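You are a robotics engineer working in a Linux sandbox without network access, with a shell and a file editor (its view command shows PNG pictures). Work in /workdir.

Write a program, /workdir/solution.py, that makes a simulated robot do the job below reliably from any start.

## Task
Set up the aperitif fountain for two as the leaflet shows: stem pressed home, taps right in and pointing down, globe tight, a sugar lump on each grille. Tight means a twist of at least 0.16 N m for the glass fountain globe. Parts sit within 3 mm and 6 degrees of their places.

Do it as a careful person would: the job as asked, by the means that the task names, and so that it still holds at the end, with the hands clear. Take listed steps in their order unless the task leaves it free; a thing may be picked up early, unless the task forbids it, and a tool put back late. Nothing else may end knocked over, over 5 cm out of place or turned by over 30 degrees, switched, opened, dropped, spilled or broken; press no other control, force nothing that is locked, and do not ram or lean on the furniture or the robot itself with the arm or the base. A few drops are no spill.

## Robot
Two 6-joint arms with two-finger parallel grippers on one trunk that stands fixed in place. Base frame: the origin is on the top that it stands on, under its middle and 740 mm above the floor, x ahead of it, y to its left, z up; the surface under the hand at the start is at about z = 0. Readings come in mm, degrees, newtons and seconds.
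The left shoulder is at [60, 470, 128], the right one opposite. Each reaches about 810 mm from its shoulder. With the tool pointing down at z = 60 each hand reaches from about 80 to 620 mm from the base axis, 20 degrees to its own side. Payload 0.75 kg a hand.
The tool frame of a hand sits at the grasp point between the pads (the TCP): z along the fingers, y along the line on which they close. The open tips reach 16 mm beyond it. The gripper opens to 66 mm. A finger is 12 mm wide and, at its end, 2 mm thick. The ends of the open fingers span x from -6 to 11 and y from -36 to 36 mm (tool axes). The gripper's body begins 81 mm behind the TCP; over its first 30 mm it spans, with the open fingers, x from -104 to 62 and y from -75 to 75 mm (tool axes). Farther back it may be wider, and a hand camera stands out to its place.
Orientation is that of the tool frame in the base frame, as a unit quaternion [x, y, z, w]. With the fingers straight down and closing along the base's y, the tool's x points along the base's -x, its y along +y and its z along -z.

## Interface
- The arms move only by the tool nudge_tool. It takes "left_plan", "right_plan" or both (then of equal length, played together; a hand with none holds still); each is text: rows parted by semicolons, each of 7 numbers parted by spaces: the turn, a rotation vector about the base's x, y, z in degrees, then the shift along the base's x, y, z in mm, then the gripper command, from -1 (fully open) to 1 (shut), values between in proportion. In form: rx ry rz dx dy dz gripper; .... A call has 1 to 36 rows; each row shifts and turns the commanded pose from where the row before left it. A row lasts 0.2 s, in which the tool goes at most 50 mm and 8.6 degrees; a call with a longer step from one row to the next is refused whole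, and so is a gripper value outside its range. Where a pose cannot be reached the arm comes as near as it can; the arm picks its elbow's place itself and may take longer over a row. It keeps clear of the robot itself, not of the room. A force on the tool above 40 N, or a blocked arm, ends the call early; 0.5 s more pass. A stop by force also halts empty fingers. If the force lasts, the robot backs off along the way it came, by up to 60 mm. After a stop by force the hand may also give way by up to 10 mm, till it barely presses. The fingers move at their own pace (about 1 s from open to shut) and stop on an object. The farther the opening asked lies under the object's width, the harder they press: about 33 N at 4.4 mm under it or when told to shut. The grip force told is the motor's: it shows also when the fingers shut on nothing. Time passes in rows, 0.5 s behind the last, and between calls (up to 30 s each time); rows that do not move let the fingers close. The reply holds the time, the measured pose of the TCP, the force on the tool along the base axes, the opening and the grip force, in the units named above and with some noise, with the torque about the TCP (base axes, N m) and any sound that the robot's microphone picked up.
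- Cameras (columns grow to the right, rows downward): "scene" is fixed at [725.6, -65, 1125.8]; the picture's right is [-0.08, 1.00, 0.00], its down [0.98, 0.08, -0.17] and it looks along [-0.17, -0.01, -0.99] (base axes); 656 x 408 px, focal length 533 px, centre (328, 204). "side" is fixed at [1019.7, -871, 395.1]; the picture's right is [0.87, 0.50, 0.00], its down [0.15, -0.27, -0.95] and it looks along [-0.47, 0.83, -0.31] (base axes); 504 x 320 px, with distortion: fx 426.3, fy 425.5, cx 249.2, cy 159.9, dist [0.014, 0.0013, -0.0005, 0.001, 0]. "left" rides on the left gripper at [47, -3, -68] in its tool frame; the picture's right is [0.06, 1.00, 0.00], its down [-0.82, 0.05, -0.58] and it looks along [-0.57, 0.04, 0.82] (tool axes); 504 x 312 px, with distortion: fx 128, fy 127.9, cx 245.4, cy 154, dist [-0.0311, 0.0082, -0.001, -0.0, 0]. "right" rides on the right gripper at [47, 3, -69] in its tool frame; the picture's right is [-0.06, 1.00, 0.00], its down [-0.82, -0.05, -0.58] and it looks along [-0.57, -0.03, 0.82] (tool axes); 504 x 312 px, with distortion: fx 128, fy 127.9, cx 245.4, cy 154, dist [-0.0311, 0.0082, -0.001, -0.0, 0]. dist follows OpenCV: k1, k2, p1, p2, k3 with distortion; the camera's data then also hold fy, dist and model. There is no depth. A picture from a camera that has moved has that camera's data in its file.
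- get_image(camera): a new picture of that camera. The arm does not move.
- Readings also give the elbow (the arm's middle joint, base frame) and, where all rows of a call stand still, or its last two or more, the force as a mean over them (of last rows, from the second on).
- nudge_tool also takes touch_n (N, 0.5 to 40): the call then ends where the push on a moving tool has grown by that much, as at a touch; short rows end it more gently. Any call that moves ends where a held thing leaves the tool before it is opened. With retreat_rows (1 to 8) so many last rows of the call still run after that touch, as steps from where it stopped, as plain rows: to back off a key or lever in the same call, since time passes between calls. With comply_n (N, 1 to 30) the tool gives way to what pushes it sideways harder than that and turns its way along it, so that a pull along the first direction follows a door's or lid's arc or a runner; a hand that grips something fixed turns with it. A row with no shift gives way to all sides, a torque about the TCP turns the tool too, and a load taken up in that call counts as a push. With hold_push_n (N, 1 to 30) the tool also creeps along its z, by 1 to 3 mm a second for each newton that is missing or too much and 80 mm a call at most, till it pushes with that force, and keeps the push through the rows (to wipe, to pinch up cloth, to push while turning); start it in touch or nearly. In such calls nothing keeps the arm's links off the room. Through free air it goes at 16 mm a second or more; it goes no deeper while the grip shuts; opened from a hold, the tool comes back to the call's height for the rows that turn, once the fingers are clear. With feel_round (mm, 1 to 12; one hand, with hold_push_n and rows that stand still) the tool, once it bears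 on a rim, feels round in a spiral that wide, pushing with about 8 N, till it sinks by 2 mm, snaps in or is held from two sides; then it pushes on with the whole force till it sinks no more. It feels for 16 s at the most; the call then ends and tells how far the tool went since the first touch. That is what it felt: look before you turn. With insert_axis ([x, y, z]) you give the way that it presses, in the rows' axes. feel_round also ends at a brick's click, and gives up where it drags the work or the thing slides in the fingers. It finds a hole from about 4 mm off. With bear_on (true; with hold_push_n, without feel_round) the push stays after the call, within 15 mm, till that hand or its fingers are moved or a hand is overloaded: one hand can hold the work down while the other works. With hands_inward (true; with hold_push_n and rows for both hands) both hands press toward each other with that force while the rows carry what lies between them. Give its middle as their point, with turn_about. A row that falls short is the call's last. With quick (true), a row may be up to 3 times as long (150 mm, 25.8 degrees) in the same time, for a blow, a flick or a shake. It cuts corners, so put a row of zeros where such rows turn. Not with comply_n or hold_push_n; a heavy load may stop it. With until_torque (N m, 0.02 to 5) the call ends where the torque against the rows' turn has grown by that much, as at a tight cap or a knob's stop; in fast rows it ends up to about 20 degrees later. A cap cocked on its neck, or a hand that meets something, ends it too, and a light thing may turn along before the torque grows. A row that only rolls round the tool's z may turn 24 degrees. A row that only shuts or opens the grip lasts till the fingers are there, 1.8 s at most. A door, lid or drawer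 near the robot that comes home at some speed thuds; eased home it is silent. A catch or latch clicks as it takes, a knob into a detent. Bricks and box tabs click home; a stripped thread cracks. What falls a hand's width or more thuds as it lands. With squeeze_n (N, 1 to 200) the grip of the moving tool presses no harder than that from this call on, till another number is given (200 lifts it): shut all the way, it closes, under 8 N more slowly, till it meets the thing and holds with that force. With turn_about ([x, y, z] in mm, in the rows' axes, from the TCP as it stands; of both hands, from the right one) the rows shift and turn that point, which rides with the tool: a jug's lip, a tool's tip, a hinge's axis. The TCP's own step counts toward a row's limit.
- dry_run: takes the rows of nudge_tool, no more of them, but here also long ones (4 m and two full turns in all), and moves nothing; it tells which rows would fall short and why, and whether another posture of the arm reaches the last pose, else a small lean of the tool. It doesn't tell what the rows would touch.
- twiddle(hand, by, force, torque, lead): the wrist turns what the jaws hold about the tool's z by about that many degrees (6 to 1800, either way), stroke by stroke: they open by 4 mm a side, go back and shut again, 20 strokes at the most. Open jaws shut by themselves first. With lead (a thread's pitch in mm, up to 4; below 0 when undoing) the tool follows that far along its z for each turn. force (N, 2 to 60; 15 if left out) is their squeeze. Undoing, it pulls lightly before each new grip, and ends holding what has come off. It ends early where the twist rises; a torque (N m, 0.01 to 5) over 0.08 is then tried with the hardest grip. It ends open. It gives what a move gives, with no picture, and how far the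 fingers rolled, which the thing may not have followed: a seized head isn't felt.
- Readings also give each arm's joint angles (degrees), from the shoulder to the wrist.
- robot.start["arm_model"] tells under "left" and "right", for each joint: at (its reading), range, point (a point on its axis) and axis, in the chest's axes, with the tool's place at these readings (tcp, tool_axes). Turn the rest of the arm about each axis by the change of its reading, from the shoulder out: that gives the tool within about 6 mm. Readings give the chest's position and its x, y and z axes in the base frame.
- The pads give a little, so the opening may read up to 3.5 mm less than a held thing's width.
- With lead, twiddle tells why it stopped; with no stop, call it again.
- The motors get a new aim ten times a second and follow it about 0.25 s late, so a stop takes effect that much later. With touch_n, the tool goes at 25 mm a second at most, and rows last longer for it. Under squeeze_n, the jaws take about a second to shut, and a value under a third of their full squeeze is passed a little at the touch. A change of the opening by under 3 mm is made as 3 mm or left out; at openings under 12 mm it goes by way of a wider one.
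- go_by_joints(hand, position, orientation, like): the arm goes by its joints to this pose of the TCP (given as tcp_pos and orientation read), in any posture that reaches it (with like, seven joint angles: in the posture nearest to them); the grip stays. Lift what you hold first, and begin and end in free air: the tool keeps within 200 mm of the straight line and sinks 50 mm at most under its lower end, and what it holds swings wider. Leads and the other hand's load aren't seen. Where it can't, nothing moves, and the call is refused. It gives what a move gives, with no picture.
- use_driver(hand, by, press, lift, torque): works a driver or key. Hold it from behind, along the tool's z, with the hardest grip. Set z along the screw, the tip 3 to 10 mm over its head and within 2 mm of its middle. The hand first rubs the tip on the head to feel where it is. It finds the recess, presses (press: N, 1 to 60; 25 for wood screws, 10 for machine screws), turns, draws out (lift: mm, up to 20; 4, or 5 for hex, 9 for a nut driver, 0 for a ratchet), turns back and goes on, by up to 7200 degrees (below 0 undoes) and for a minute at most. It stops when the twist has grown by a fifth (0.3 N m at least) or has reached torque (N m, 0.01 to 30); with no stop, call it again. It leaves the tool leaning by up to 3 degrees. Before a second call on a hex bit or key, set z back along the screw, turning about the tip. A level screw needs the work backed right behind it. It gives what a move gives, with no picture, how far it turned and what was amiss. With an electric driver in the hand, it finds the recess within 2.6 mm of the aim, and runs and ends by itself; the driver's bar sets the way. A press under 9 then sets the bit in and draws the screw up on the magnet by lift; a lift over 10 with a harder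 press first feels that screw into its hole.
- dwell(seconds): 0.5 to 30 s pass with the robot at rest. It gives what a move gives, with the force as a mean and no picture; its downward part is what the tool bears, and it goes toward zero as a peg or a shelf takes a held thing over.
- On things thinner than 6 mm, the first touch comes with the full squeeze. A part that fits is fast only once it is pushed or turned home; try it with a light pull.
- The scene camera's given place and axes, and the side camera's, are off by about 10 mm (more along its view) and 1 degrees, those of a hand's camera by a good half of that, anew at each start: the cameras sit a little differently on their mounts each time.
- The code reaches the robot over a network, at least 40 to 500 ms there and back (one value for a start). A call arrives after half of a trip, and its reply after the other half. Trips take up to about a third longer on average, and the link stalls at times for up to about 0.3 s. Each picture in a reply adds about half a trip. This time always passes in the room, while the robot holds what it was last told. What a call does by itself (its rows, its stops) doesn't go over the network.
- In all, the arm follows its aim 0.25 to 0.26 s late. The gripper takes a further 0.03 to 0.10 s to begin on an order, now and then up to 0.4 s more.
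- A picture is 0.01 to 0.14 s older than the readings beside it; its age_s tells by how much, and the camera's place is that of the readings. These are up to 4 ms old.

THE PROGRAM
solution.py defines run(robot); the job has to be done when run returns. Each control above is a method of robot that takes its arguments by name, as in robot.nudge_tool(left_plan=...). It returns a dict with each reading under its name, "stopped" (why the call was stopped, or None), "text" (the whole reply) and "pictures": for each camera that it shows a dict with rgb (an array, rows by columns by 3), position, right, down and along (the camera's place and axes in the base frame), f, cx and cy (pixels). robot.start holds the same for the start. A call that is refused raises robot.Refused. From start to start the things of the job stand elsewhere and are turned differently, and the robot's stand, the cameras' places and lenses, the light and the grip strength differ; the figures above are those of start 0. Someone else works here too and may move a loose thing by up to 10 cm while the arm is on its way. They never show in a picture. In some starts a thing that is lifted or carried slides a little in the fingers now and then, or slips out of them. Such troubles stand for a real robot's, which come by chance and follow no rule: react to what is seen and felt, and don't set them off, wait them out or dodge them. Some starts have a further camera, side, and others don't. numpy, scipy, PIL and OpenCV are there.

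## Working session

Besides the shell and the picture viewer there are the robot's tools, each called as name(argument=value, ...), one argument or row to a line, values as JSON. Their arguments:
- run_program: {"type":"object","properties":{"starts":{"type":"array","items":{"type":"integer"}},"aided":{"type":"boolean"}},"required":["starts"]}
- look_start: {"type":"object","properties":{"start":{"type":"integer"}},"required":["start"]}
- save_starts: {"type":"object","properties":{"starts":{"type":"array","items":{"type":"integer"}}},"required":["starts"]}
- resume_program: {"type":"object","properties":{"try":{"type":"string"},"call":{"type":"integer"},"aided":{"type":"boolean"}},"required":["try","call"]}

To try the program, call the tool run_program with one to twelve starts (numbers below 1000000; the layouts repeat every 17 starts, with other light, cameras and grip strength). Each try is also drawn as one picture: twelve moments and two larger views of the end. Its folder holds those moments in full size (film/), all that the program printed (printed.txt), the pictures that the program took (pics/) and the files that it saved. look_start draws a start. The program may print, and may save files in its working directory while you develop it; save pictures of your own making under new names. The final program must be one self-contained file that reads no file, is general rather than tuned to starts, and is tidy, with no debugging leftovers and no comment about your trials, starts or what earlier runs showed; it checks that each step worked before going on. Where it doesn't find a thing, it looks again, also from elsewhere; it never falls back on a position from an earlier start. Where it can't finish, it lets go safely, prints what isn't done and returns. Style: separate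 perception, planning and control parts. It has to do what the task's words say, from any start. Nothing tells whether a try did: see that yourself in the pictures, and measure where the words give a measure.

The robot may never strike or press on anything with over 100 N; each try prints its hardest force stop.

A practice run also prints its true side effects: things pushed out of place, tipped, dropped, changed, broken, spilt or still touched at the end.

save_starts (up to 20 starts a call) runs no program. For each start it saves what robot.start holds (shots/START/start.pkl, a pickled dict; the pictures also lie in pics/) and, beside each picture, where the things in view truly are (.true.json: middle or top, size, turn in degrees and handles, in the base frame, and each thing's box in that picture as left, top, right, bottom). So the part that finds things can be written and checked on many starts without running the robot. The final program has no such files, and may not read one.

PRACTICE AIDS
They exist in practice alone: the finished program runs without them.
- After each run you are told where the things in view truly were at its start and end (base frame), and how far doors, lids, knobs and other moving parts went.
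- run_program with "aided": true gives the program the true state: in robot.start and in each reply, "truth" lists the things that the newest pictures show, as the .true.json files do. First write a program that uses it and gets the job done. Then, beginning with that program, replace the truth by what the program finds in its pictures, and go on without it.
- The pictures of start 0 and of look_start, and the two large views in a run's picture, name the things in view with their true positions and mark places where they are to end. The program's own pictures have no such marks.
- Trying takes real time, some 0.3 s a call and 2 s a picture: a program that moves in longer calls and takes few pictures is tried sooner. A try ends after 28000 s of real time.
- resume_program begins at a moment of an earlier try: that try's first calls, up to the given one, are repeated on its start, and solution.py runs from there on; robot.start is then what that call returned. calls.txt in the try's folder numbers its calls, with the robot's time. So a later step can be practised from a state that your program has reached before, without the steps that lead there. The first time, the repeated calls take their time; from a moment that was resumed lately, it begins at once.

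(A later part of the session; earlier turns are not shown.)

```bash
cd /workdir && cat src/11_hand.py src/12_job.py
```

```text
# ======================================================================================
# Control
# ======================================================================================

class Trouble(Exception):
    """A step did not go as planned."""


class Hand:
    """Drives one arm and its gripper.

    Friction gives each joint some play: the command has to lead by a certain angle before the joint
    follows. That lead is known roughly for either direction and is learned from every free move.
    The joints are springs, so a further lead makes the hand push.
    """

    PARKED = np.array([0, -20, 100, 0, 90, 0.0])
    PLAY = np.array([0.14, 0.78, 0.42, 0.2, 0.22, 0.3])
    STIFFNESS = np.array([170, 270, 400, 62, 65, 10]) * RAD * 1000   # N mm for each degree

    def __init__(self, robot, room, side, pair):
        self.robot, self.room, self.side, self.pair = robot, room, side, pair
        self.tool = room.tools[side]
        self.linkage = self.tool.parent
        self.arm = self.linkage.arm
        self.command, self.command_sure = self.linkage.joints, False
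        self.opening = Tool.OPEN
        self.pinch = np.zeros(3)                        # the point between the pads at which it holds
        self.heard = ""
        self.learned = np.zeros((2, 6))
        self.weight = 0.0                               # of what it carries, in N
        self.push = np.zeros(3)                         # the force that it is to exert ...
        self.push_point = np.zeros(3)                   # ... at this point in the tool's axes
        self.reply = robot.start

    def levers(self, joints, point):
        """How a point in the tool's axes moves with each joint, in mm for a radian, as columns."""
        motions = self.arm.joint_twists(joints) / RAD
        return motions[:3] + np.cross(motions[3:].T, apply(self.arm.tcp(joints), point)).T

    def leads(self, joints):
        """The leads at which the joints begin to move down and up, as two rows."""
        forearm, wrist, tcp = (self.levers(joints, p)[2] / 1000 for p in (
            apply(inverse(self.arm.tcp(joints)), place(self.arm.links(joints)[2])), -Z * self.arm.tool, np.zeros(3)))
        sag = forearm * [0, 1.2, 0, 0, 0, 0] + wrist * [0, 1.3, 0.3, 0, 0, 0] + tcp * [0, 1.0, 0.6, 2.7, 1.0, 0]
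        play = self.PLAY + np.abs(sag) * [0, 0.3, 0.3, 0, 0, 0]
        load = self.push @ self.levers(joints, self.push_point) + self.weight * tcp * 1000
        return sag + load / self.STIFFNESS + np.outer([-1, 1], play) + self.learned

    def note(self, reply):
        """Takes in a reply. A stop makes the robot command both arms to where they are."""
        self.reply = reply
        self.heard += str(reply.get("heard", ""))
        self.room.read(reply)
        for hand in self.pair.values() if reply["stopped"] else ():
            hand.command, hand.command_sure = hand.linkage.joints, False
        return reply["stopped"]

    def command_directly(self, joints):
        """Lets the robot itself go to a posture, which also tells its exact command."""
        pose = self.arm.tcp(joints)
        if not self.note(self.robot.go_by_joints(
                hand=self.side, position=place(pose).tolist(), like=np.insert(joints, 2, 0).tolist(),
                orientation=Rotation.from_matrix(pose[:3, :3]).as_quat().tolist())):
            self.command, self.command_sure = joints, True

    def send(self, commands, **options):
        """Plays joint commands, one a row. Gives the reason if the robot stopped early."""
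        commands = np.vstack([self.command, commands])
        poses = self.arm.tcp(commands)
        far, turned = distance(poses[1:], poses[:-1])
        parts = 1 + np.maximum(far / 46, turned / 8).astype(int)
        commands = np.vstack([np.linspace(a, b, n + 1)[1:] for a, b, n in zip(commands, commands[1:], parts)])
        grip = 1 - 2 * self.opening / Tool.OPEN
        for first in range(0, len(commands), 36):
            poses = self.arm.tcp(np.vstack([self.command, commands[first:first + 36]]))
            rows = np.roll(difference(poses[1:], poses[:-1]), 3, 1)
            plan = "; ".join(" ".join(f"{value:.4f}" for value in (*row, grip)) for row in rows)
            if self.note(self.robot.nudge_tool(**{self.side + "_plan": plan}, **options)):
                return self.reply["stopped"]
            self.command = commands[first:first + 36][-1]
        return None

    def follow(self, path, speed, free=True, **options):
        """Moves the true joints along a path at that many mm a row, easing in and out.

        After a free move the command eases back into the play, so that the joints do not creep on.
        """
        start = self.linkage.joints
        path = np.vstack([start, np.asarray(path) - self.linkage.offsets])
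        poses = self.arm.tcp(path)
        lengths = np.maximum(distance(poses[1:], poses[:-1])[0], norm(np.diff(path, axis=0) * [9, 9, 7, 5, 5, 4]))
        marks = np.concatenate([[0], np.cumsum(lengths + 1e-6)])
        count = 1 + int(marks[-1] / speed + 0.7)
        paces = np.minimum(1, np.minimum(np.arange(count) + 1, count - np.arange(count)) / 2.5)
        targets = np.stack([np.interp(np.cumsum(paces) / paces.sum() * marks[-1], marks, q) for q in path.T], 1)
        down, up = self.leads(start)
        lean = np.clip((self.command - start - down) / np.maximum(up - down, 0.1), 0, 1)
        commands, run = [], np.zeros(6)
        for target, step in zip(targets, np.diff(np.vstack([start, targets]), axis=0)):
            lean = np.clip(lean + step / 0.04, 0, 1)
            run = np.where(run * step > 0, run + step, step)
            down, up = self.leads(target)
            commands.append(target + down + lean * (up - down))
        aim = commands[-1]
        if free:
            commands += [aim, aim, aim + (0.5 - lean) * (up - down) * [0, 0.6, 0.5, 0, 0, 0]]
        stopped = self.send(commands, **options)
        if free and not stopped:
            self._learn(aim, run)
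        return stopped

    def _learn(self, aim, run):
        """Moves the leads of the direction in which each joint last ran toward those that it needed."""
        surplus = np.clip(aim - self.linkage.joints - self.leads(self.linkage.joints), -0.7, 0.7)
        news = np.where(np.outer([-1, 1], run) > 0.1, surplus * [0.35, 0.5, 0.3, 0.2, 0.2, 0.2], 0)
        self.learned += news + 0.4 * news[::-1]
        middle, half = self.learned.mean(0), np.diff(self.learned, axis=0)[0] / 2
        self.learned = middle + np.outer([-1, 1], np.clip(half, -0.5 * self.PLAY, 0.6 * self.PLAY))

    def postures(self, poses):
        """The true joint angles that bring the true TCP to each of some poses in turn."""
        like = self.linkage.joints + self.linkage.offsets
        path = self.arm.nearest(inverse(self.linkage.stand) @ poses @ inverse(self.linkage.rest @ self.tool.local), like)
        if not np.abs(np.diff(np.vstack([like, path]), axis=0)).max() < 25:
            raise Trouble(f"the {self.side} hand cannot reach that far")
        return path

    def glide(self, goal, speed=12, **options):
        """Moves the TCP straight to a pose."""
        now = self.tool.pose()
        far, turned = distance(goal, now)
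        shares = np.linspace(0, 1, 2 + int(far / 8 + turned / 3))[1:]
        return self.follow(self.postures(nudged(now, np.outer(shares, difference(goal, now)))), speed, **options)

    def travel(self, goal, speed=40):
        """Goes round all that is in the way to a pose of the TCP, or to a posture."""
        space = Space(self.room, self.side)
        posture = goal if goal.ndim == 1 else space.postures(goal)
        path = None if np.isnan(posture[0]) else space.route(posture, max(self.tool.gap, self.opening))
        if path is None:
            raise Trouble(f"the {self.side} hand finds no way")
        if self.follow(path, speed) or f"{self.side} forearm leant" in self.reply["text"]:
            raise Trouble(f"the {self.side} arm met something on its way")
        if not self.command_sure and space.slack(posture, self.tool.gap, True) > 15:
            self.command_directly(self.command)

    def settle(self, goal, tolerance, point=np.zeros(3), weights=np.eye(3), tries=4):
        """Corrects the pose till a point in the tool's axes misses by less than the tolerance; gives the miss.

        The shoulder, which has most play, is left out of corrections that hardly need it.
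        """
        for left in range(tries, -1, -1):
            now, joints = self.tool.pose(), self.linkage.joints + self.linkage.offsets
            miss = np.concatenate([weights @ (apply(goal, point) - apply(now, point)), 0.4 * difference(goal, now)[3:]])
            if norm(miss) < tolerance or not left:
                return norm(miss)
            rows = np.vstack([weights @ self.levers(joints, point) * RAD, 0.4 * self.arm.joint_twists(joints)[3:] / RAD])
            step = np.linalg.solve(rows.T @ rows + 0.002 * np.eye(6), rows.T @ miss)
            rows[:, 1] = 0
            without = np.linalg.solve(rows.T @ rows + 0.002 * np.eye(6), rows.T @ miss)
            if self.follow([joints + (without if norm(rows @ without - miss) < 0.6 * tolerance else step)], 6):
                raise Trouble(f"the {self.side} hand met something")

    def relax(self):
        """Stops pushing and stays where it is."""
        self.push = np.zeros(3)
        easy = self.linkage.joints + self.leads(self.linkage.joints).mean(0)
        self.send([(self.command + easy) / 2, easy])

    def set_jaws(self, opening, squeeze=200):
        self.opening = opening
        self.send([self.command], squeeze_n=squeeze)
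        for _ in range(3):
            if opening < 1 and self.reply[self.side + "_gripper_force"] > 1 or abs(self.tool.gap - opening) < 2.5:
                break
            self.send([self.command] * 2)


class Worker:
    """The two hands and their cameras at work on single parts."""

    PECKS = [np.zeros(3), *circle(1.4, 5)[[0, 2, 4, 1, 3]], *circle(2.8, 8)[[0, 3, 6, 1, 4, 7, 2, 5]]]

    def __init__(self, robot):
        self.robot = robot
        self.room = Room(robot.start)
        self.hands = {}
        self.hands.update((side, Hand(robot, self.room, side, self.hands)) for side in SIDES)

    def photograph(self, camera):
        data = self.robot.get_image(camera=camera)["pictures"][camera]
        self.room.read_camera(camera, data)
        return Picture(camera, data)

    def look(self, camera, bodies=None):
        picture = self.photograph(camera)
        self.room.see(picture, bodies)
        return picture

    def park(self, side):
        hand = self.hands[side]
        if np.abs(hand.linkage.joints - Hand.PARKED).max() > 10:
            hand.travel(Hand.PARKED + hand.linkage.offsets)

    def view(self, side, point, reach, earlier=(), **options):
        """Brings a hand's camera to see a point; gives its line of sight."""
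        posture, line = plan_view(self.room, side, point, reach, earlier, **options)
        if posture is None:
            raise Trouble(f"the {side} camera finds no place to look from")
        self.hands[side].travel(posture)
        return line

    def inspect(self, part):
        """Finds out from close by how a part lies."""
        side, kind = SIDES[int(part.middle()[1] < 0)], part.kind
        spot = part.middle()
        spot[2] = self.room.ground(spot)
        part.known = False
        self.room.clutter.append((Balls(spot[None], np.array([min(2 * kind.shape.radius, 110)])), np.eye(4)))
        views, lines = [], []
        try:
            for _ in range(2):
                lines.append(self.view(side, part.middle(), 80 + 1.1 * kind.shape.radius, lines))
                views.append((self.look(side), self.room.blockers(side)))
        finally:
            self.room.clutter.pop()
        pose, _, match, _ = search_pose(kind, spot, views)
        if match < kind.least_match:
            raise Trouble(f"the {kind.name} is not where it was")
        part.reset(None, pose, [1.5] * 3 + [3] * 3, shift(apply(pose, kind.shape.middle)))
        part.known = part.inspected = True
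        self.room.see(views[-1][0], [part])

    def grasp(self, part, transfer):
        """Shuts a hand on a part."""
        hand = self.hands[transfer.side]

        def behind(back):
            return part.pose() @ transfer.alike @ transfer.grip @ shift(-back * Z)

        hand.opening = opening_for(transfer.width)
        hand.travel(behind(BACK_OFF))
        part.loosen([0.7] * 3 + [0.5] * 3, shift(part.middle()))
        self.look(hand.side)
        if not part.seen():
            raise Trouble(f"the {part.kind.name} is not where it was")
        hand.glide(behind(18))
        hand.settle(behind(18), 1.3, transfer.middle, np.diag([1, 1, 0.3]) @ inverse(behind(0))[:3, :3])
        hand.glide(behind(0), 6)
        if hand.settle(behind(0), 1.5, transfer.middle, tries=3) < 3.5:
            hand.set_jaws(0, FITS[part.kind].squeeze)
            if abs(hand.tool.gap + 1 - transfer.width) < 3.5:
                hand.pinch = transfer.middle
                return hand
        hand.set_jaws(opening_for(transfer.width))
        self.back_off(hand)
        raise Trouble(f"the fingers did not shut on the {part.kind.name} as planned")

    def take(self, part, transfer):
        """Shuts the hand on a part, which the pads line up and which then goes with them."""
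        hand = self.grasp(part, transfer)
        pinch, planned = hand.tool.pose() @ shift(transfer.middle), transfer.grip @ shift(transfer.middle)
        slip = difference(inverse(pinch) @ part.pose() @ transfer.alike @ planned, np.eye(4)) * [1, 0, 1, 0, 1, 0]
        part.reset(hand.tool, pinch @ nudged(np.eye(4), slip) @ inverse(planned), [1, 0.4, 1, 1.5, 2.5, 1.5], pinch)
        return hand

    def check_hold(self, hand, part):
        """Sees how a part lies in the fingers, where it may have slid."""
        if hand.tool.gap < 3:
            raise Trouble(f"the {part.kind.name} slipped out of the fingers")
        part.loosen([1, 0.1, 1, 0.5, 2, 0.5], hand.tool.pose() @ shift(hand.pinch))
        self.look(hand.side)

    def lift(self, hand, part):
        hand.weight = FITS[part.kind].weight
        hand.glide(shift(45 * Z) @ hand.tool.pose(), 14, free=False)
        self.check_hold(hand, part)

    def offset(self, part, seat):
        """Where the tip of a part is, from its place and in the axes of the seat."""
        tip = FITS[part.kind].tip
        return apply(inverse(seat.pose()) @ part.pose(), tip) - tip

    def height(self, part, seat):
        """How far a part still has to go into its seat."""
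        return self.offset(part, seat) @ FITS[part.kind].way

    def held_at(self, part, seat, height, aside=0):
        """The TCP that holds a part at some height before its seat."""
        return seat.pose() @ shift(FITS[part.kind].way * height + aside) @ inverse(part.local)

    def line_up(self, hand, part, seat, height, aside=0, tolerance=0.7):
        fit = FITS[part.kind]
        weights = (np.eye(3) - 0.75 * np.outer(fit.way, fit.way)) @ inverse(seat.pose())[:3, :3]
        hand.settle(self.held_at(part, seat, height, aside), tolerance, apply(part.local, fit.tip), weights, 5)

    def bring(self, hand, part, seat):
        """Holds a part before its seat, with the other hand's camera watching from aside."""
        fit = FITS[part.kind]
        hand.travel(self.held_at(part, seat, fit.depth + HOVER), 30)
        self.check_hold(hand, part)
        hand.glide(self.held_at(part, seat, fit.depth + 9))
        mouth = apply(seat.pose(), fit.tip + fit.way * (fit.depth + 8))
        own = mouth - place(self.room.cameras[hand.side].pose())
        self.view(OTHER[hand.side], mouth, 115, [own, seat.pose()[:3, :3] @ fit.way], keep_off=22, but=part)
        self.look(OTHER[hand.side])
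        self.line_up(hand, part, seat, fit.depth + 5, tolerance=1.2)
        self.check_hold(hand, part)
        self.look(OTHER[hand.side])

    def press(self, hand, part, seat, aside, most, until=-5):
        """Moves a part toward its seat, pushing harder where it sticks, till it snaps in or goes no farther."""
        fit = FITS[part.kind]
        hand.push_point, hand.heard = apply(part.local, fit.tip), ""
        force, gap, stuck = 0.0, hand.tool.gap, False
        for _ in range(30):
            before = self.height(part, seat)
            if before < until or hand.heard:
                break
            hand.push = -force * seat.pose()[:3, :3] @ fit.way
            if hand.glide(self.held_at(part, seat, before - 4.5, aside), 3, free=False) or abs(hand.tool.gap - gap) > 2:
                raise Trouble(f"the {part.kind.name} came loose in the fingers")
            if before - self.height(part, seat) > 0.8:
                stuck = False
            elif force < most:
                force = min(force + max(3, most / 6), most)
            elif stuck or most:
                break
            else:
                stuck = True

    def insert(self, hand, part, seat):
        """Finds the mouth of a seat with the tip of a part, by trying places round the likeliest one."""
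        fit = FITS[part.kind]
        across, inside = frame(np.zeros(3), fit.way, Y), fit.depth - 3.5
        for count, peck in enumerate(self.PECKS):
            self.line_up(hand, part, seat, fit.depth + 3, apply(across, peck))
            self.press(hand, part, seat, apply(across, peck), fit.probe, inside - 2)
            if self.height(part, seat) < inside:
                return
            hand.relax()
            hand.glide(self.held_at(part, seat, fit.depth + 4), 4, free=False)
            if count % 2 == 0:
                self.check_hold(hand, part)
                self.look(OTHER[hand.side])
        raise Trouble(f"the {part.kind.name} does not go in")

    def press_home(self, hand, part, seat):
        fit, offset = FITS[part.kind], self.offset(part, seat)
        self.press(hand, part, seat, offset - fit.way * (offset @ fit.way), fit.force)
        hand.relax()

    def let_go(self, hand, part, host):
        hand.weight = 0
        hand.relax()
        part.reset(host, part.pose(), [1] * 3 + [2] * 3, shift(part.middle()))
        hand.set_jaws(opening_for(hand.tool.gap + 1, False))

    def back_off(self, hand):
        hand.glide(hand.tool.pose() @ shift(-BACK_OFF * Z), 8, free=False)

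    def drag(self, plinth, transfer):
        """Slides the plinth over the table by its socket."""
        hand = self.take(plinth, transfer)
        goal, force = transfer.goal @ transfer.grip, 8
        hand.push_point = hand.pinch
        for _ in range(8):
            rest = (place(goal) - place(hand.tool.pose())) * [1, 1, 0]
            if norm(rest) < 10:
                break
            hand.push = force * unit(rest)
            before = hand.tool.pose()
            hand.glide(shift(unit(rest) * min(norm(rest), 40)) @ frame(place(before), goal[:3, 2], goal[:3, 0]), 8, free=False)
            force = min(force + 4 * (distance(hand.tool.pose(), before)[0] < 0.7 * min(norm(rest), 40)), 24)
        hand.relax()
        hand.set_jaws(opening_for(transfer.width))
        flat = frame(place(plinth.pose()) * [1, 1, 0], Z, transfer.goal[:3, 0])
        plinth.reset(None, flat, [4, 4, 0.3, 0.1, 0.1, 4])
        self.look(hand.side)
        self.back_off(hand)
        self.look(hand.side)

    def stroke(self, hand, globe, seat, sweep, **options):
        """Turns the held globe clockwise about its stud."""
        shares = np.linspace(0, 1, 1 + sweep // 3)[1:]
        start = self.held_at(globe, seat, self.height(globe, seat))
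        axis = seat.pose()
        return hand.follow(hand.postures(turn_about(place(axis), axis[:3, 2], -sweep * shares) @ start), 18, free=False, **options)
```

```bash
cd /workdir && cat exp/common.py exp/a1.py build.sh dev.py ov.py tools_show.py t3.py t6.py
```

```text
import pickle,time,traceback,os,io
np.set_printoptions(precision=2,suppress=True,linewidth=200)
def things_of(e): return e['truth'] if isinstance(e['truth'],list) else e['truth']['things']
KINDS={k.name:k for k in (PLINTH,LEAFLET,STEM,GLASS,GRILLE,LUMP,TAP,KEY,GLOBE,*BOARDS.values())}
BY_WORD=dict(stem=STEM,glass=GLASS,grille=GRILLE,lump=LUMP,tap=TAP,key=KEY,globe=GLOBE)
OUT=[]
def say(*a):
    s=' '.join(('%.2f'%x if isinstance(x,(float,np.floating)) else str(x)) for x in a)
    open('trace.txt','a').write(s+'\n')
class Spy:
    """dev wrapper: counts and logs calls"""
    def __init__(s,robot): s.r=robot; s.start=robot.start; s.Refused=robot.Refused; s.n=0; s.log=[]; s.truth=None
    def __getattr__(s,name):
        def call(**k):
            r=getattr(s.r,name)(**k); s.n+=1
            if 'truth' in r and name=='get_image': s.truth=things_of(r)
            s.log.append((s.n,name,k,{a:b for a,b in r.items() if a not in('pictures',)}))
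            if name!='get_image':
                extra=[l for l in r['text'].split('\n') if not l.startswith(('left_','right_','t:','chest'))]
                extra=[l for l in extra if l.strip()]
                extra=[l for l in extra if 'joints allow' not in l]
                if extra or r.get('stopped'): say('  #',s.n,extra)
            return r
        return call
class Pk(pickle.Pickler):
    def persistent_id(s,o):
        if isinstance(o,Spy): return 'robot'
        if isinstance(o,Kind) and o.name in KINDS: return 'k'+o.name
        if isinstance(o,Shape):
            for k in KINDS.values():
                if o is k.shape: return 's'+k.name
        if isinstance(o,type) and o.__name__ in globals() and globals()[o.__name__] is o and o.__module__==Kind.__module__: return 'c'+o.__name__
    def reducer_override(s,o):
        if type(o).__module__==Kind.__module__ and not isinstance(o,type) and hasattr(o,'__dict__') and not callable(o):
            return object.__new__,(type(o),),{k:v for k,v in o.__dict__.items() if k not in('_responses','tints','standout')}
        return NotImplemented
def unpk(f,robot):
    class U(pickle.Unpickler):
        def persistent_load(s,i):
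            return robot if i=='robot' else KINDS[i[1:]] if i[0]=='k' else KINDS[i[1:]].shape if i[0]=='s' else globals()[i[1:]]
    return U(open(f,'rb') if isinstance(f,str) else f).load()
def checkpoint(w,tag,*more):
    os.makedirs('ck',exist_ok=True); Pk(open('ck/%04d_%s.pkl'%(w.robot.n,tag),'wb')).dump((w.robot.n,w,*more)); say('== checkpoint',w.robot.n,tag)
def overlay(room,P,n):
    os.makedirs('ov',exist_ok=True); k=2.4
    im=cv2.resize(np.clip(P.rgb[...,::-1],0,255).astype(np.uint8),None,fx=k,fy=k,interpolation=cv2.INTER_CUBIC)
    P.pose=room.cameras[P.camera].pose()
    for b in room.bodies:
        if b.known and b.kind is not LEAFLET:
            for p in Edges(P,b.shape,b.pose(),room.blockers(P.camera,b),spacing=3).pixels:
                cv2.circle(im,(int(((p[0]+.5)*k-.5)*16),int(((p[1]+.5)*k-.5)*16)),14,(0,255,0) if b.seen() else (0,0,255) if b.match else (255,0,255),-1,cv2.LINE_AA,4)
    cv2.imwrite('ov/%04d_%s.jpg'%(n,P.camera),im,[1,80])
def snapshot(w,P):
    import zlib
    os.makedirs('st',exist_ok=True); f=io.BytesIO(); Q=copy.copy(P); Q.rgb=P.rgb.astype(np.uint8); Q.smooth=None
    Pk(f).dump((w.room,Q,w.robot.truth)); open('st/%04d_%s.z'%(w.robot.n,P.camera),'wb').write(zlib.compress(f.getvalue(),1))
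def unsnap(fn):
    import zlib
    room,P,truth=unpk(io.BytesIO(zlib.decompress(open(fn,'rb').read())),None); P.rgb=P.rgb.astype(np.float32); P.smooth=cv2.GaussianBlur(P.rgb,(0,0),0.6); P._responses={}
    return room,P,truth
def look(w,camera,bodies=None):
    t=time.time(); P=w.photograph(camera); snapshot(w,P); w.room.see(P,bodies)
    say('  look',w.robot.n,camera,' '.join('%s:%.2f'%(b.kind.name.split()[-1],b.match) for b in w.room.bodies if b.match is not None and b.known),'(%.1fs)'%(time.time()-t))
    overlay(w.room,P,w.robot.n); return P
Worker.look=look
def traced(cls,name,fn):
    f=getattr(cls,name)
    def g(*a,**k):
        r=f(*a,**k); fn(r,*a,**k); return r
    setattr(cls,name,g)
def state(h):
    r=h.reply; s=h.side
    return 'F',np.array(r[s+'_contact_force']),'T',np.array(r[s+'_ft_torque']),'gap',h.tool.gap,'sur',h.command-h.linkage.joints-h.leads(h.linkage.joints).mean(0)
traced(Hand,'glide',lambda r,h,goal,*a,**k:say('    glide',h.robot.n,h.side[0],'miss',difference(h.tool.pose(),goal).round(1),'push',float(norm(h.push)),*state(h)))
traced(Hand,'settle',lambda r,h,goal,*a,**k:say('    settle',h.robot.n,h.side[0],'%.1f'%r,difference(h.tool.pose(),goal).round(1)))
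traced(Hand,'travel',lambda r,h,goal,*a,**k:say('    travel',h.robot.n,h.side[0],'q',h.linkage.joints.round(0),'miss',difference(h.tool.pose(),goal).round(1) if goal.ndim>1 else ''))
traced(Hand,'set_jaws',lambda r,h,*a,**k:say('    jaws',h.robot.n,a,'gap',h.tool.gap,'grip',h.reply[h.side+'_gripper_force']))
def true_of(w,part):
    c=[t for t in w.robot.truth or [] if 'size' in t and not t['name'].startswith('board') and t['name'].split()[-1]==part.kind.name.split()[-1]]
    if not c: return 'no truth'
    t=min(c,key=lambda t:norm(t['centre']-part.middle())); return t['centre'],t['yaw'],t['tilt'],'est',part.middle(),float(heading(part.pose()[:3,0])),float(angle_between(part.pose()[:3,2],Z))
def rel(part,seat): return difference(inverse(seat.pose())@part.pose()@shift(FITS[part.kind].tip),shift(FITS[part.kind].tip))
def aided_setup(w):
    room=w.room
    for h in w.hands.values(): h.command_directly(Hand.PARKED)
    for s in SIDES: say('mount',room.calibrate_mount(w.photograph(s)))
    P=w.photograph('scene'); T=[t for t in w.robot.truth if 'size' in t]; sg=[2,2,.1,.05,.05,1]
    T+=[t for t in things_of(w.robot.start) if 'size' in t and t['name'] not in [u['name'] for u in T]]; say([t['name'].split()[-1] for t in T])
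    for t in T:
        n=t['name']; pose=shift(np.array(t['centre'])*[1,1,0])@turn(Z,t['yaw'])
        if n.startswith('board'): room.add(BOARDS['left' if 'stem' in n else 'right'],pose,sg)
        elif 'plinth' in n: room.add(PLINTH,pose,sg)
        elif 'leaflet' in n: room.add(LEAFLET,pose@turn(Z,-90)@shift(96*X),sg)
    for t in things_of(w.robot.start)+w.robot.truth:
        if 'shirt' in t['name'] and not room.clutter: room.clutter.append((Balls(np.array([[326,t['centre'][1],-20]]),np.array([110])),np.eye(4)))
    room.see(P)
    for t in T:
        k=BY_WORD.get(t['name'].split()[-1])
        if k and not t['name'].startswith('board'):
            spot=np.array(t['centre'],float); spot[2]=room.ground(spot)
            pose,_,m,_=search_pose(k,spot,[(P,room.blockers('scene'))],3); b=room.add(k,pose,[3,3,3,6,6,6]); say(k.name,m,*true_of(w,b))

def run(robot):
    spy=Spy(robot)
    try: main(spy)
    except Exception: traceback.print_exc(); say(traceback.format_exc())
    pickle.dump(spy.log,open('log.pkl','wb'))
def finish_part(w,hand,part,seat,tr):
    plinth=[b for b in w.room.bodies if b.kind is PLINTH][0]
    w.insert(hand,part,seat); say('inside',rel(part,seat)); checkpoint(w,'inside',part,seat,tr)
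    if part.kind is GLOBE: return True
    w.press_home(hand,part,seat); say('home',rel(part,seat),hand.heard); snapped='snap' in hand.heard or 'click' in hand.heard
    w.check_hold(hand,part); w.look(OTHER[hand.side]); say('seen home',rel(part,seat),*true_of(w,part))
    w.let_go(hand,part,seat.host); w.back_off(hand)
    part.reset(seat.host,seat.pose(),[.4]*3+[.4]*3 if snapped else [1]*3+[1.5]*3,shift(part.middle()))
    for s in SIDES: w.look(s)
    say('released',rel(part,seat),*true_of(w,part),*true_of(w,plinth)); part.seat=seat
    for s in SIDES: w.park(s)
def main(robot):
    ck=open('/workdir/exp/resume.txt').read().split(); skip=open('/workdir/exp/skip.txt').read().split()
    if ck:
        robot.n,w,*more=unpk(ck[0],robot); room=w.room; room.read(robot.start)
        if more and finish_part(w,w.hands[more[2].side],*more): return
    else:
        w=Worker(robot); room=w.room; aided_setup(w)
        plinth=[b for b in room.bodies if b.kind is PLINTH][0]
        tr=plan_plinth(room,plinth)
        if tr: say('drag',tr.side,tr.cost,place(tr.goal)); w.drag(plinth,tr); say('dragged',*true_of(w,plinth)); w.park(tr.side)
    plinth=[b for b in room.bodies if b.kind is PLINTH][0]
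    for kind,hostkind,locs in STEPS:
        while kind.name.split()[-1] not in skip:
            seats=[Seat(h,l) for h in room.bodies if h.kind is hostkind and (h.seat or h.kind is PLINTH) for l in locs if not any(b.seat and b.seat.host is h and np.allclose(b.seat.local,l) for b in room.bodies)]
            parts=[b for b in room.bodies if b.kind is kind and not b.seat]
            if not parts or not seats: break
            checkpoint(w,kind.name.split()[-1])
            for part in parts:
                if not part.inspected: w.inspect(part); say('inspected',kind.name,*true_of(w,part))
            plans=[[(plan_seating(room,p,s),p,s) for s in seats] for p in parts]; say('costs',np.array([[x[0].cost for x in r] for r in plans]))
            pairs=min(([plans[i][j] for j,i in enumerate(o)] for o in itertools.permutations(range(len(parts)),len(seats))),key=lambda ps:sum(min(p[0].cost,20) for p in ps))
            tr,part,seat=max(pairs,key=lambda p:p[0].cost if p[0].side else -1); fit=FITS[kind]
            if not tr.side: say('NO PLAN',kind.name); break
            say('plan',tr.side,tr.cost,tr.width,'tilt at goal',float(angle_between((tr.goal@tr.grip)[:3,2],-Z)),'x up',float((tr.goal@tr.grip)[2,0]),place(tr.grip))
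            w.park(OTHER[tr.side])
            hand=w.take(part,tr); say('taken',difference(inverse(part.local),tr.grip))
            w.lift(hand,part); say('lifted',difference(inverse(part.local),tr.grip),*true_of(w,part))
            if kind is GLOBE:
                g,sweep=plan_stroke(Space(room,hand.side,alone=True),seat.pose(),inverse(part.local)[None],np.zeros(1)); part.local=inverse(g); say('sweep',sweep)
            w.bring(hand,part,seat); say('brought',rel(part,seat),*true_of(w,part),*true_of(w,plinth)); checkpoint(w,'brought',part,seat,tr)
            if finish_part(w,hand,part,seat,tr): return
#!/bin/bash
# ./build.sh [dev files...] -> solution.py
cd /workdir; cat $(ls src/[0-9][0-9]_*.py | LC_ALL=C sort) "$@" > solution.py; python3 -m py_compile solution.py && wc -l solution.py
import glob,pickle,sys,time,json,os
for _f in sorted(glob.glob('/workdir/src/[0-9][0-9]_*.py')): exec(compile(open(_f).read(),_f,'exec'))
np.set_printoptions(precision=2,suppress=True,linewidth=200)
def load(p): return pickle.load(open(p,'rb'))
def start_of(s): return load(f'/workdir/shots/{s}/start.pkl')
def sheet(tiles,cols,fn='/workdir/v/a.jpg'):
    tiles=list(tiles)
    while len(tiles)%cols: tiles.append(tiles[0]*0)
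    cv2.imwrite(fn,np.vstack([np.hstack(tiles[i:i+cols]) for i in range(0,len(tiles),cols)]),[1,88])
def zoom(P,uv,half,size,marks=(),gamma=0.85,label=''):
    size=np.broadcast_to(size,2); k=size[0]/(2*half); M=np.array([[k,0,size[0]/2-uv[0]*k],[0,k,size[1]/2-uv[1]*k]])
    im=cv2.warpAffine(P.rgb[...,::-1],M,tuple(int(s) for s in size),flags=cv2.INTER_CUBIC)
    im=np.ascontiguousarray((255*(np.clip(im,0,255)/255.)**gamma).astype(np.uint8))
    for pts,col in marks:
        for p in np.asarray(pts).reshape(-1,2)@M[:,:2].T+M[:,2]:
            if np.all(np.abs(p)<5000): cv2.circle(im,(int(p[0]*16),int(p[1]*16)),18,col,-1,cv2.LINE_AA,4)
    cv2.putText(im,str(label),(4,16),0,0.5,(0,0,255),1)
    return im
def tcp_read(r,h):
    T=shift(r[h+'_tcp_pos']); T[:3,:3]=Rotation.from_quat(r[h+'_orientation']).as_matrix(); return T
import sys,cv2,glob,numpy as np
run=sys.argv[1]; run=glob.glob('/workdir/runs/'+run+'*')[0]
ims=[]
for n in sys.argv[2:]:
    f=sorted(glob.glob(f'{run}/ov/{int(n):04d}_*.jpg'))[0]; im=cv2.imread(f)
    if 'scene' not in f: im=im[:,200:1000]
    im=cv2.resize(im,(800,749)); cv2.putText(im,f.split('/')[-1],(5,20),0,0.7,(0,0,255),2); ims.append(im)
while len(ims)%2: ims.append(ims[0]*0)
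cv2.imwrite('/workdir/v/a.jpg',np.vstack([np.hstack(ims[i:i+2]) for i in range(0,len(ims),2)]),[1,85])
import json,sys
for s in map(int,sys.argv[1:]):
    th={}
    for c in ['scene','side','left','right']:
        try: d=json.load(open(f'shots/{s}/pics/000_{c}.true.json'))
        except: continue
        for t in d['things']:
            th[(t['name'],str(t.get('centre',t.get('top'))))]=t
    print('---',s)
    for t in th.values():
        if 'size' not in t: print('  ',{k:v for k,v in t.items() if k!='box'}); continue
        print('  %-18s'%t['name'][-18:],[int(x) for x in t['centre']],'yaw',int(t['yaw']),'tilt',t['tilt'], t['size'] if t['name'].split()[-1] not in ('plinth','glass','grille','lump','tap','key','stem','globe','leaflet') else '')
exec(open('/workdir/dev.py').read())
t=time.time()
for k in (STEM,GLASS,GRILLE,LUMP,TAP,KEY,GLOBE): print(k.name,len(grips(k)[0]),round(time.time()-t,2))
st=start_of(3)
def make_room(px,py,yaw):
    room=Room(st)
    for s in SIDES: room.tools[s].read(Hand.PARKED,room.tools[s].parent.arm.tcp(Hand.PARKED),66)
    pl=room.add(PLINTH,shift([px,py,0])@turn(Z,yaw),np.zeros(6))
    room.add(LEAFLET,shift([185+96,0,0]),np.zeros(6))
    return room,pl
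def rest(kind,up,xy,yaw):
    u=inverse(frame(np.zeros(3),up,X if abs(unit(up)[0])<0.7 else Z))@shift(-kind.shape.middle)
    return shift([*xy,8-apply(u,kind.shape.hull)[:,2].min()])@turn(Z,yaw)@u
def evaluate(px,py,yaw):
    room,pl=make_room(px,py,yaw); P=pl.pose(); S=P@shift(20*Z); out={}
    def go(kind,goal,way,ups):
        res=[]
        for up in ups:
            r=[]
            for s,sg in (('left',1),('right',-1)):
                sp=Space(room,s)
                r.append(min(plan_transfer(sp,kind,rest(kind,up,(470,350*sg),a),goal@kind.alike,way,place(goal)).cost for a in ((0,90,180,270) if kind is TAP or up is not Z else (0,90))))
            res.append(r)
        out.setdefault(kind.name,[]).append(res)
    go(STEM,S,30*Z,[Y]); room.add(STEM,S,np.zeros(6))
    for kind,f,way,ups in ((GLASS,lambda e:P@e@shift([70,0,19.5]),20*Z,[Z,X]),(GRILLE,lambda e:P@e@shift([70,0,94.5]),15*Z,[Z]),(LUMP,lambda e:P@e@shift([70,0,110.3]),15*Z,[Z,Y]),
        (TAP,lambda e:S@e@shift([22,0,144]),None,[Z,Y]),(KEY,lambda e:S@e@shift([70,0,141]),25*Z,[Z,Y])):
        for e in HALF_TURN: go(kind,f(e),way if way is not None else 28*f(e)[:3,0],ups)
        for e in HALF_TURN: room.add(kind,f(e),np.zeros(6))
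    go(GLOBE,S@shift(HEAD_TOP*Z),20*Z,[Z,leaning(55),leaning(108)])
    return out
if __name__=='__main__':
  for a in eval(sys.argv[1]):
    t=time.time(); o=evaluate(*a); print(a,round(time.time()-t))
    for k,v in o.items(): print('   %-10s'%k,' | '.join('  '.join('%4.1f/%4.1f'%tuple(r) for r in res) for res in v))
exec(open('/workdir/dev.py').read())
for s in range(17):
    st=start_of(s); room=Room(st); th={}
    for c in ['scene','side','left','right']:
        try: d=json.load(open(f'shots/{s}/pics/000_{c}.true.json'))
        except: continue
        for t in d['things']: th[(t['name'],str(t.get('centre')))]=t
    for t in th.values():
        if 'size' not in t: continue
        n=t['name']; pose=shift(np.array(t['centre'])*[1,1,0])@turn(Z,t['yaw']); sg=np.zeros(6)
        if n.startswith('board'): room.add(BOARDS['left' if 'stem' in n else 'right'],pose,sg)
        elif 'plinth' in n: pl=room.add(PLINTH,pose,sg)
        elif 'leaflet' in n: room.add(LEAFLET,pose@turn(Z,-90)@shift(96*X),sg)
        else: room.clutter.append((Balls(np.array([t['centre']]),np.array([min(max(t['size'])/2,50)])),np.eye(4)))
    t=time.time(); tr=plan_plinth(room,pl)
    print(s,place(pl.pose()),round(heading(pl.pose()[:3,0])),tr and (tr.side,round(tr.cost,1),place(tr.goal)-place(pl.pose()),tr.width),round(time.time()-t,1))
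```

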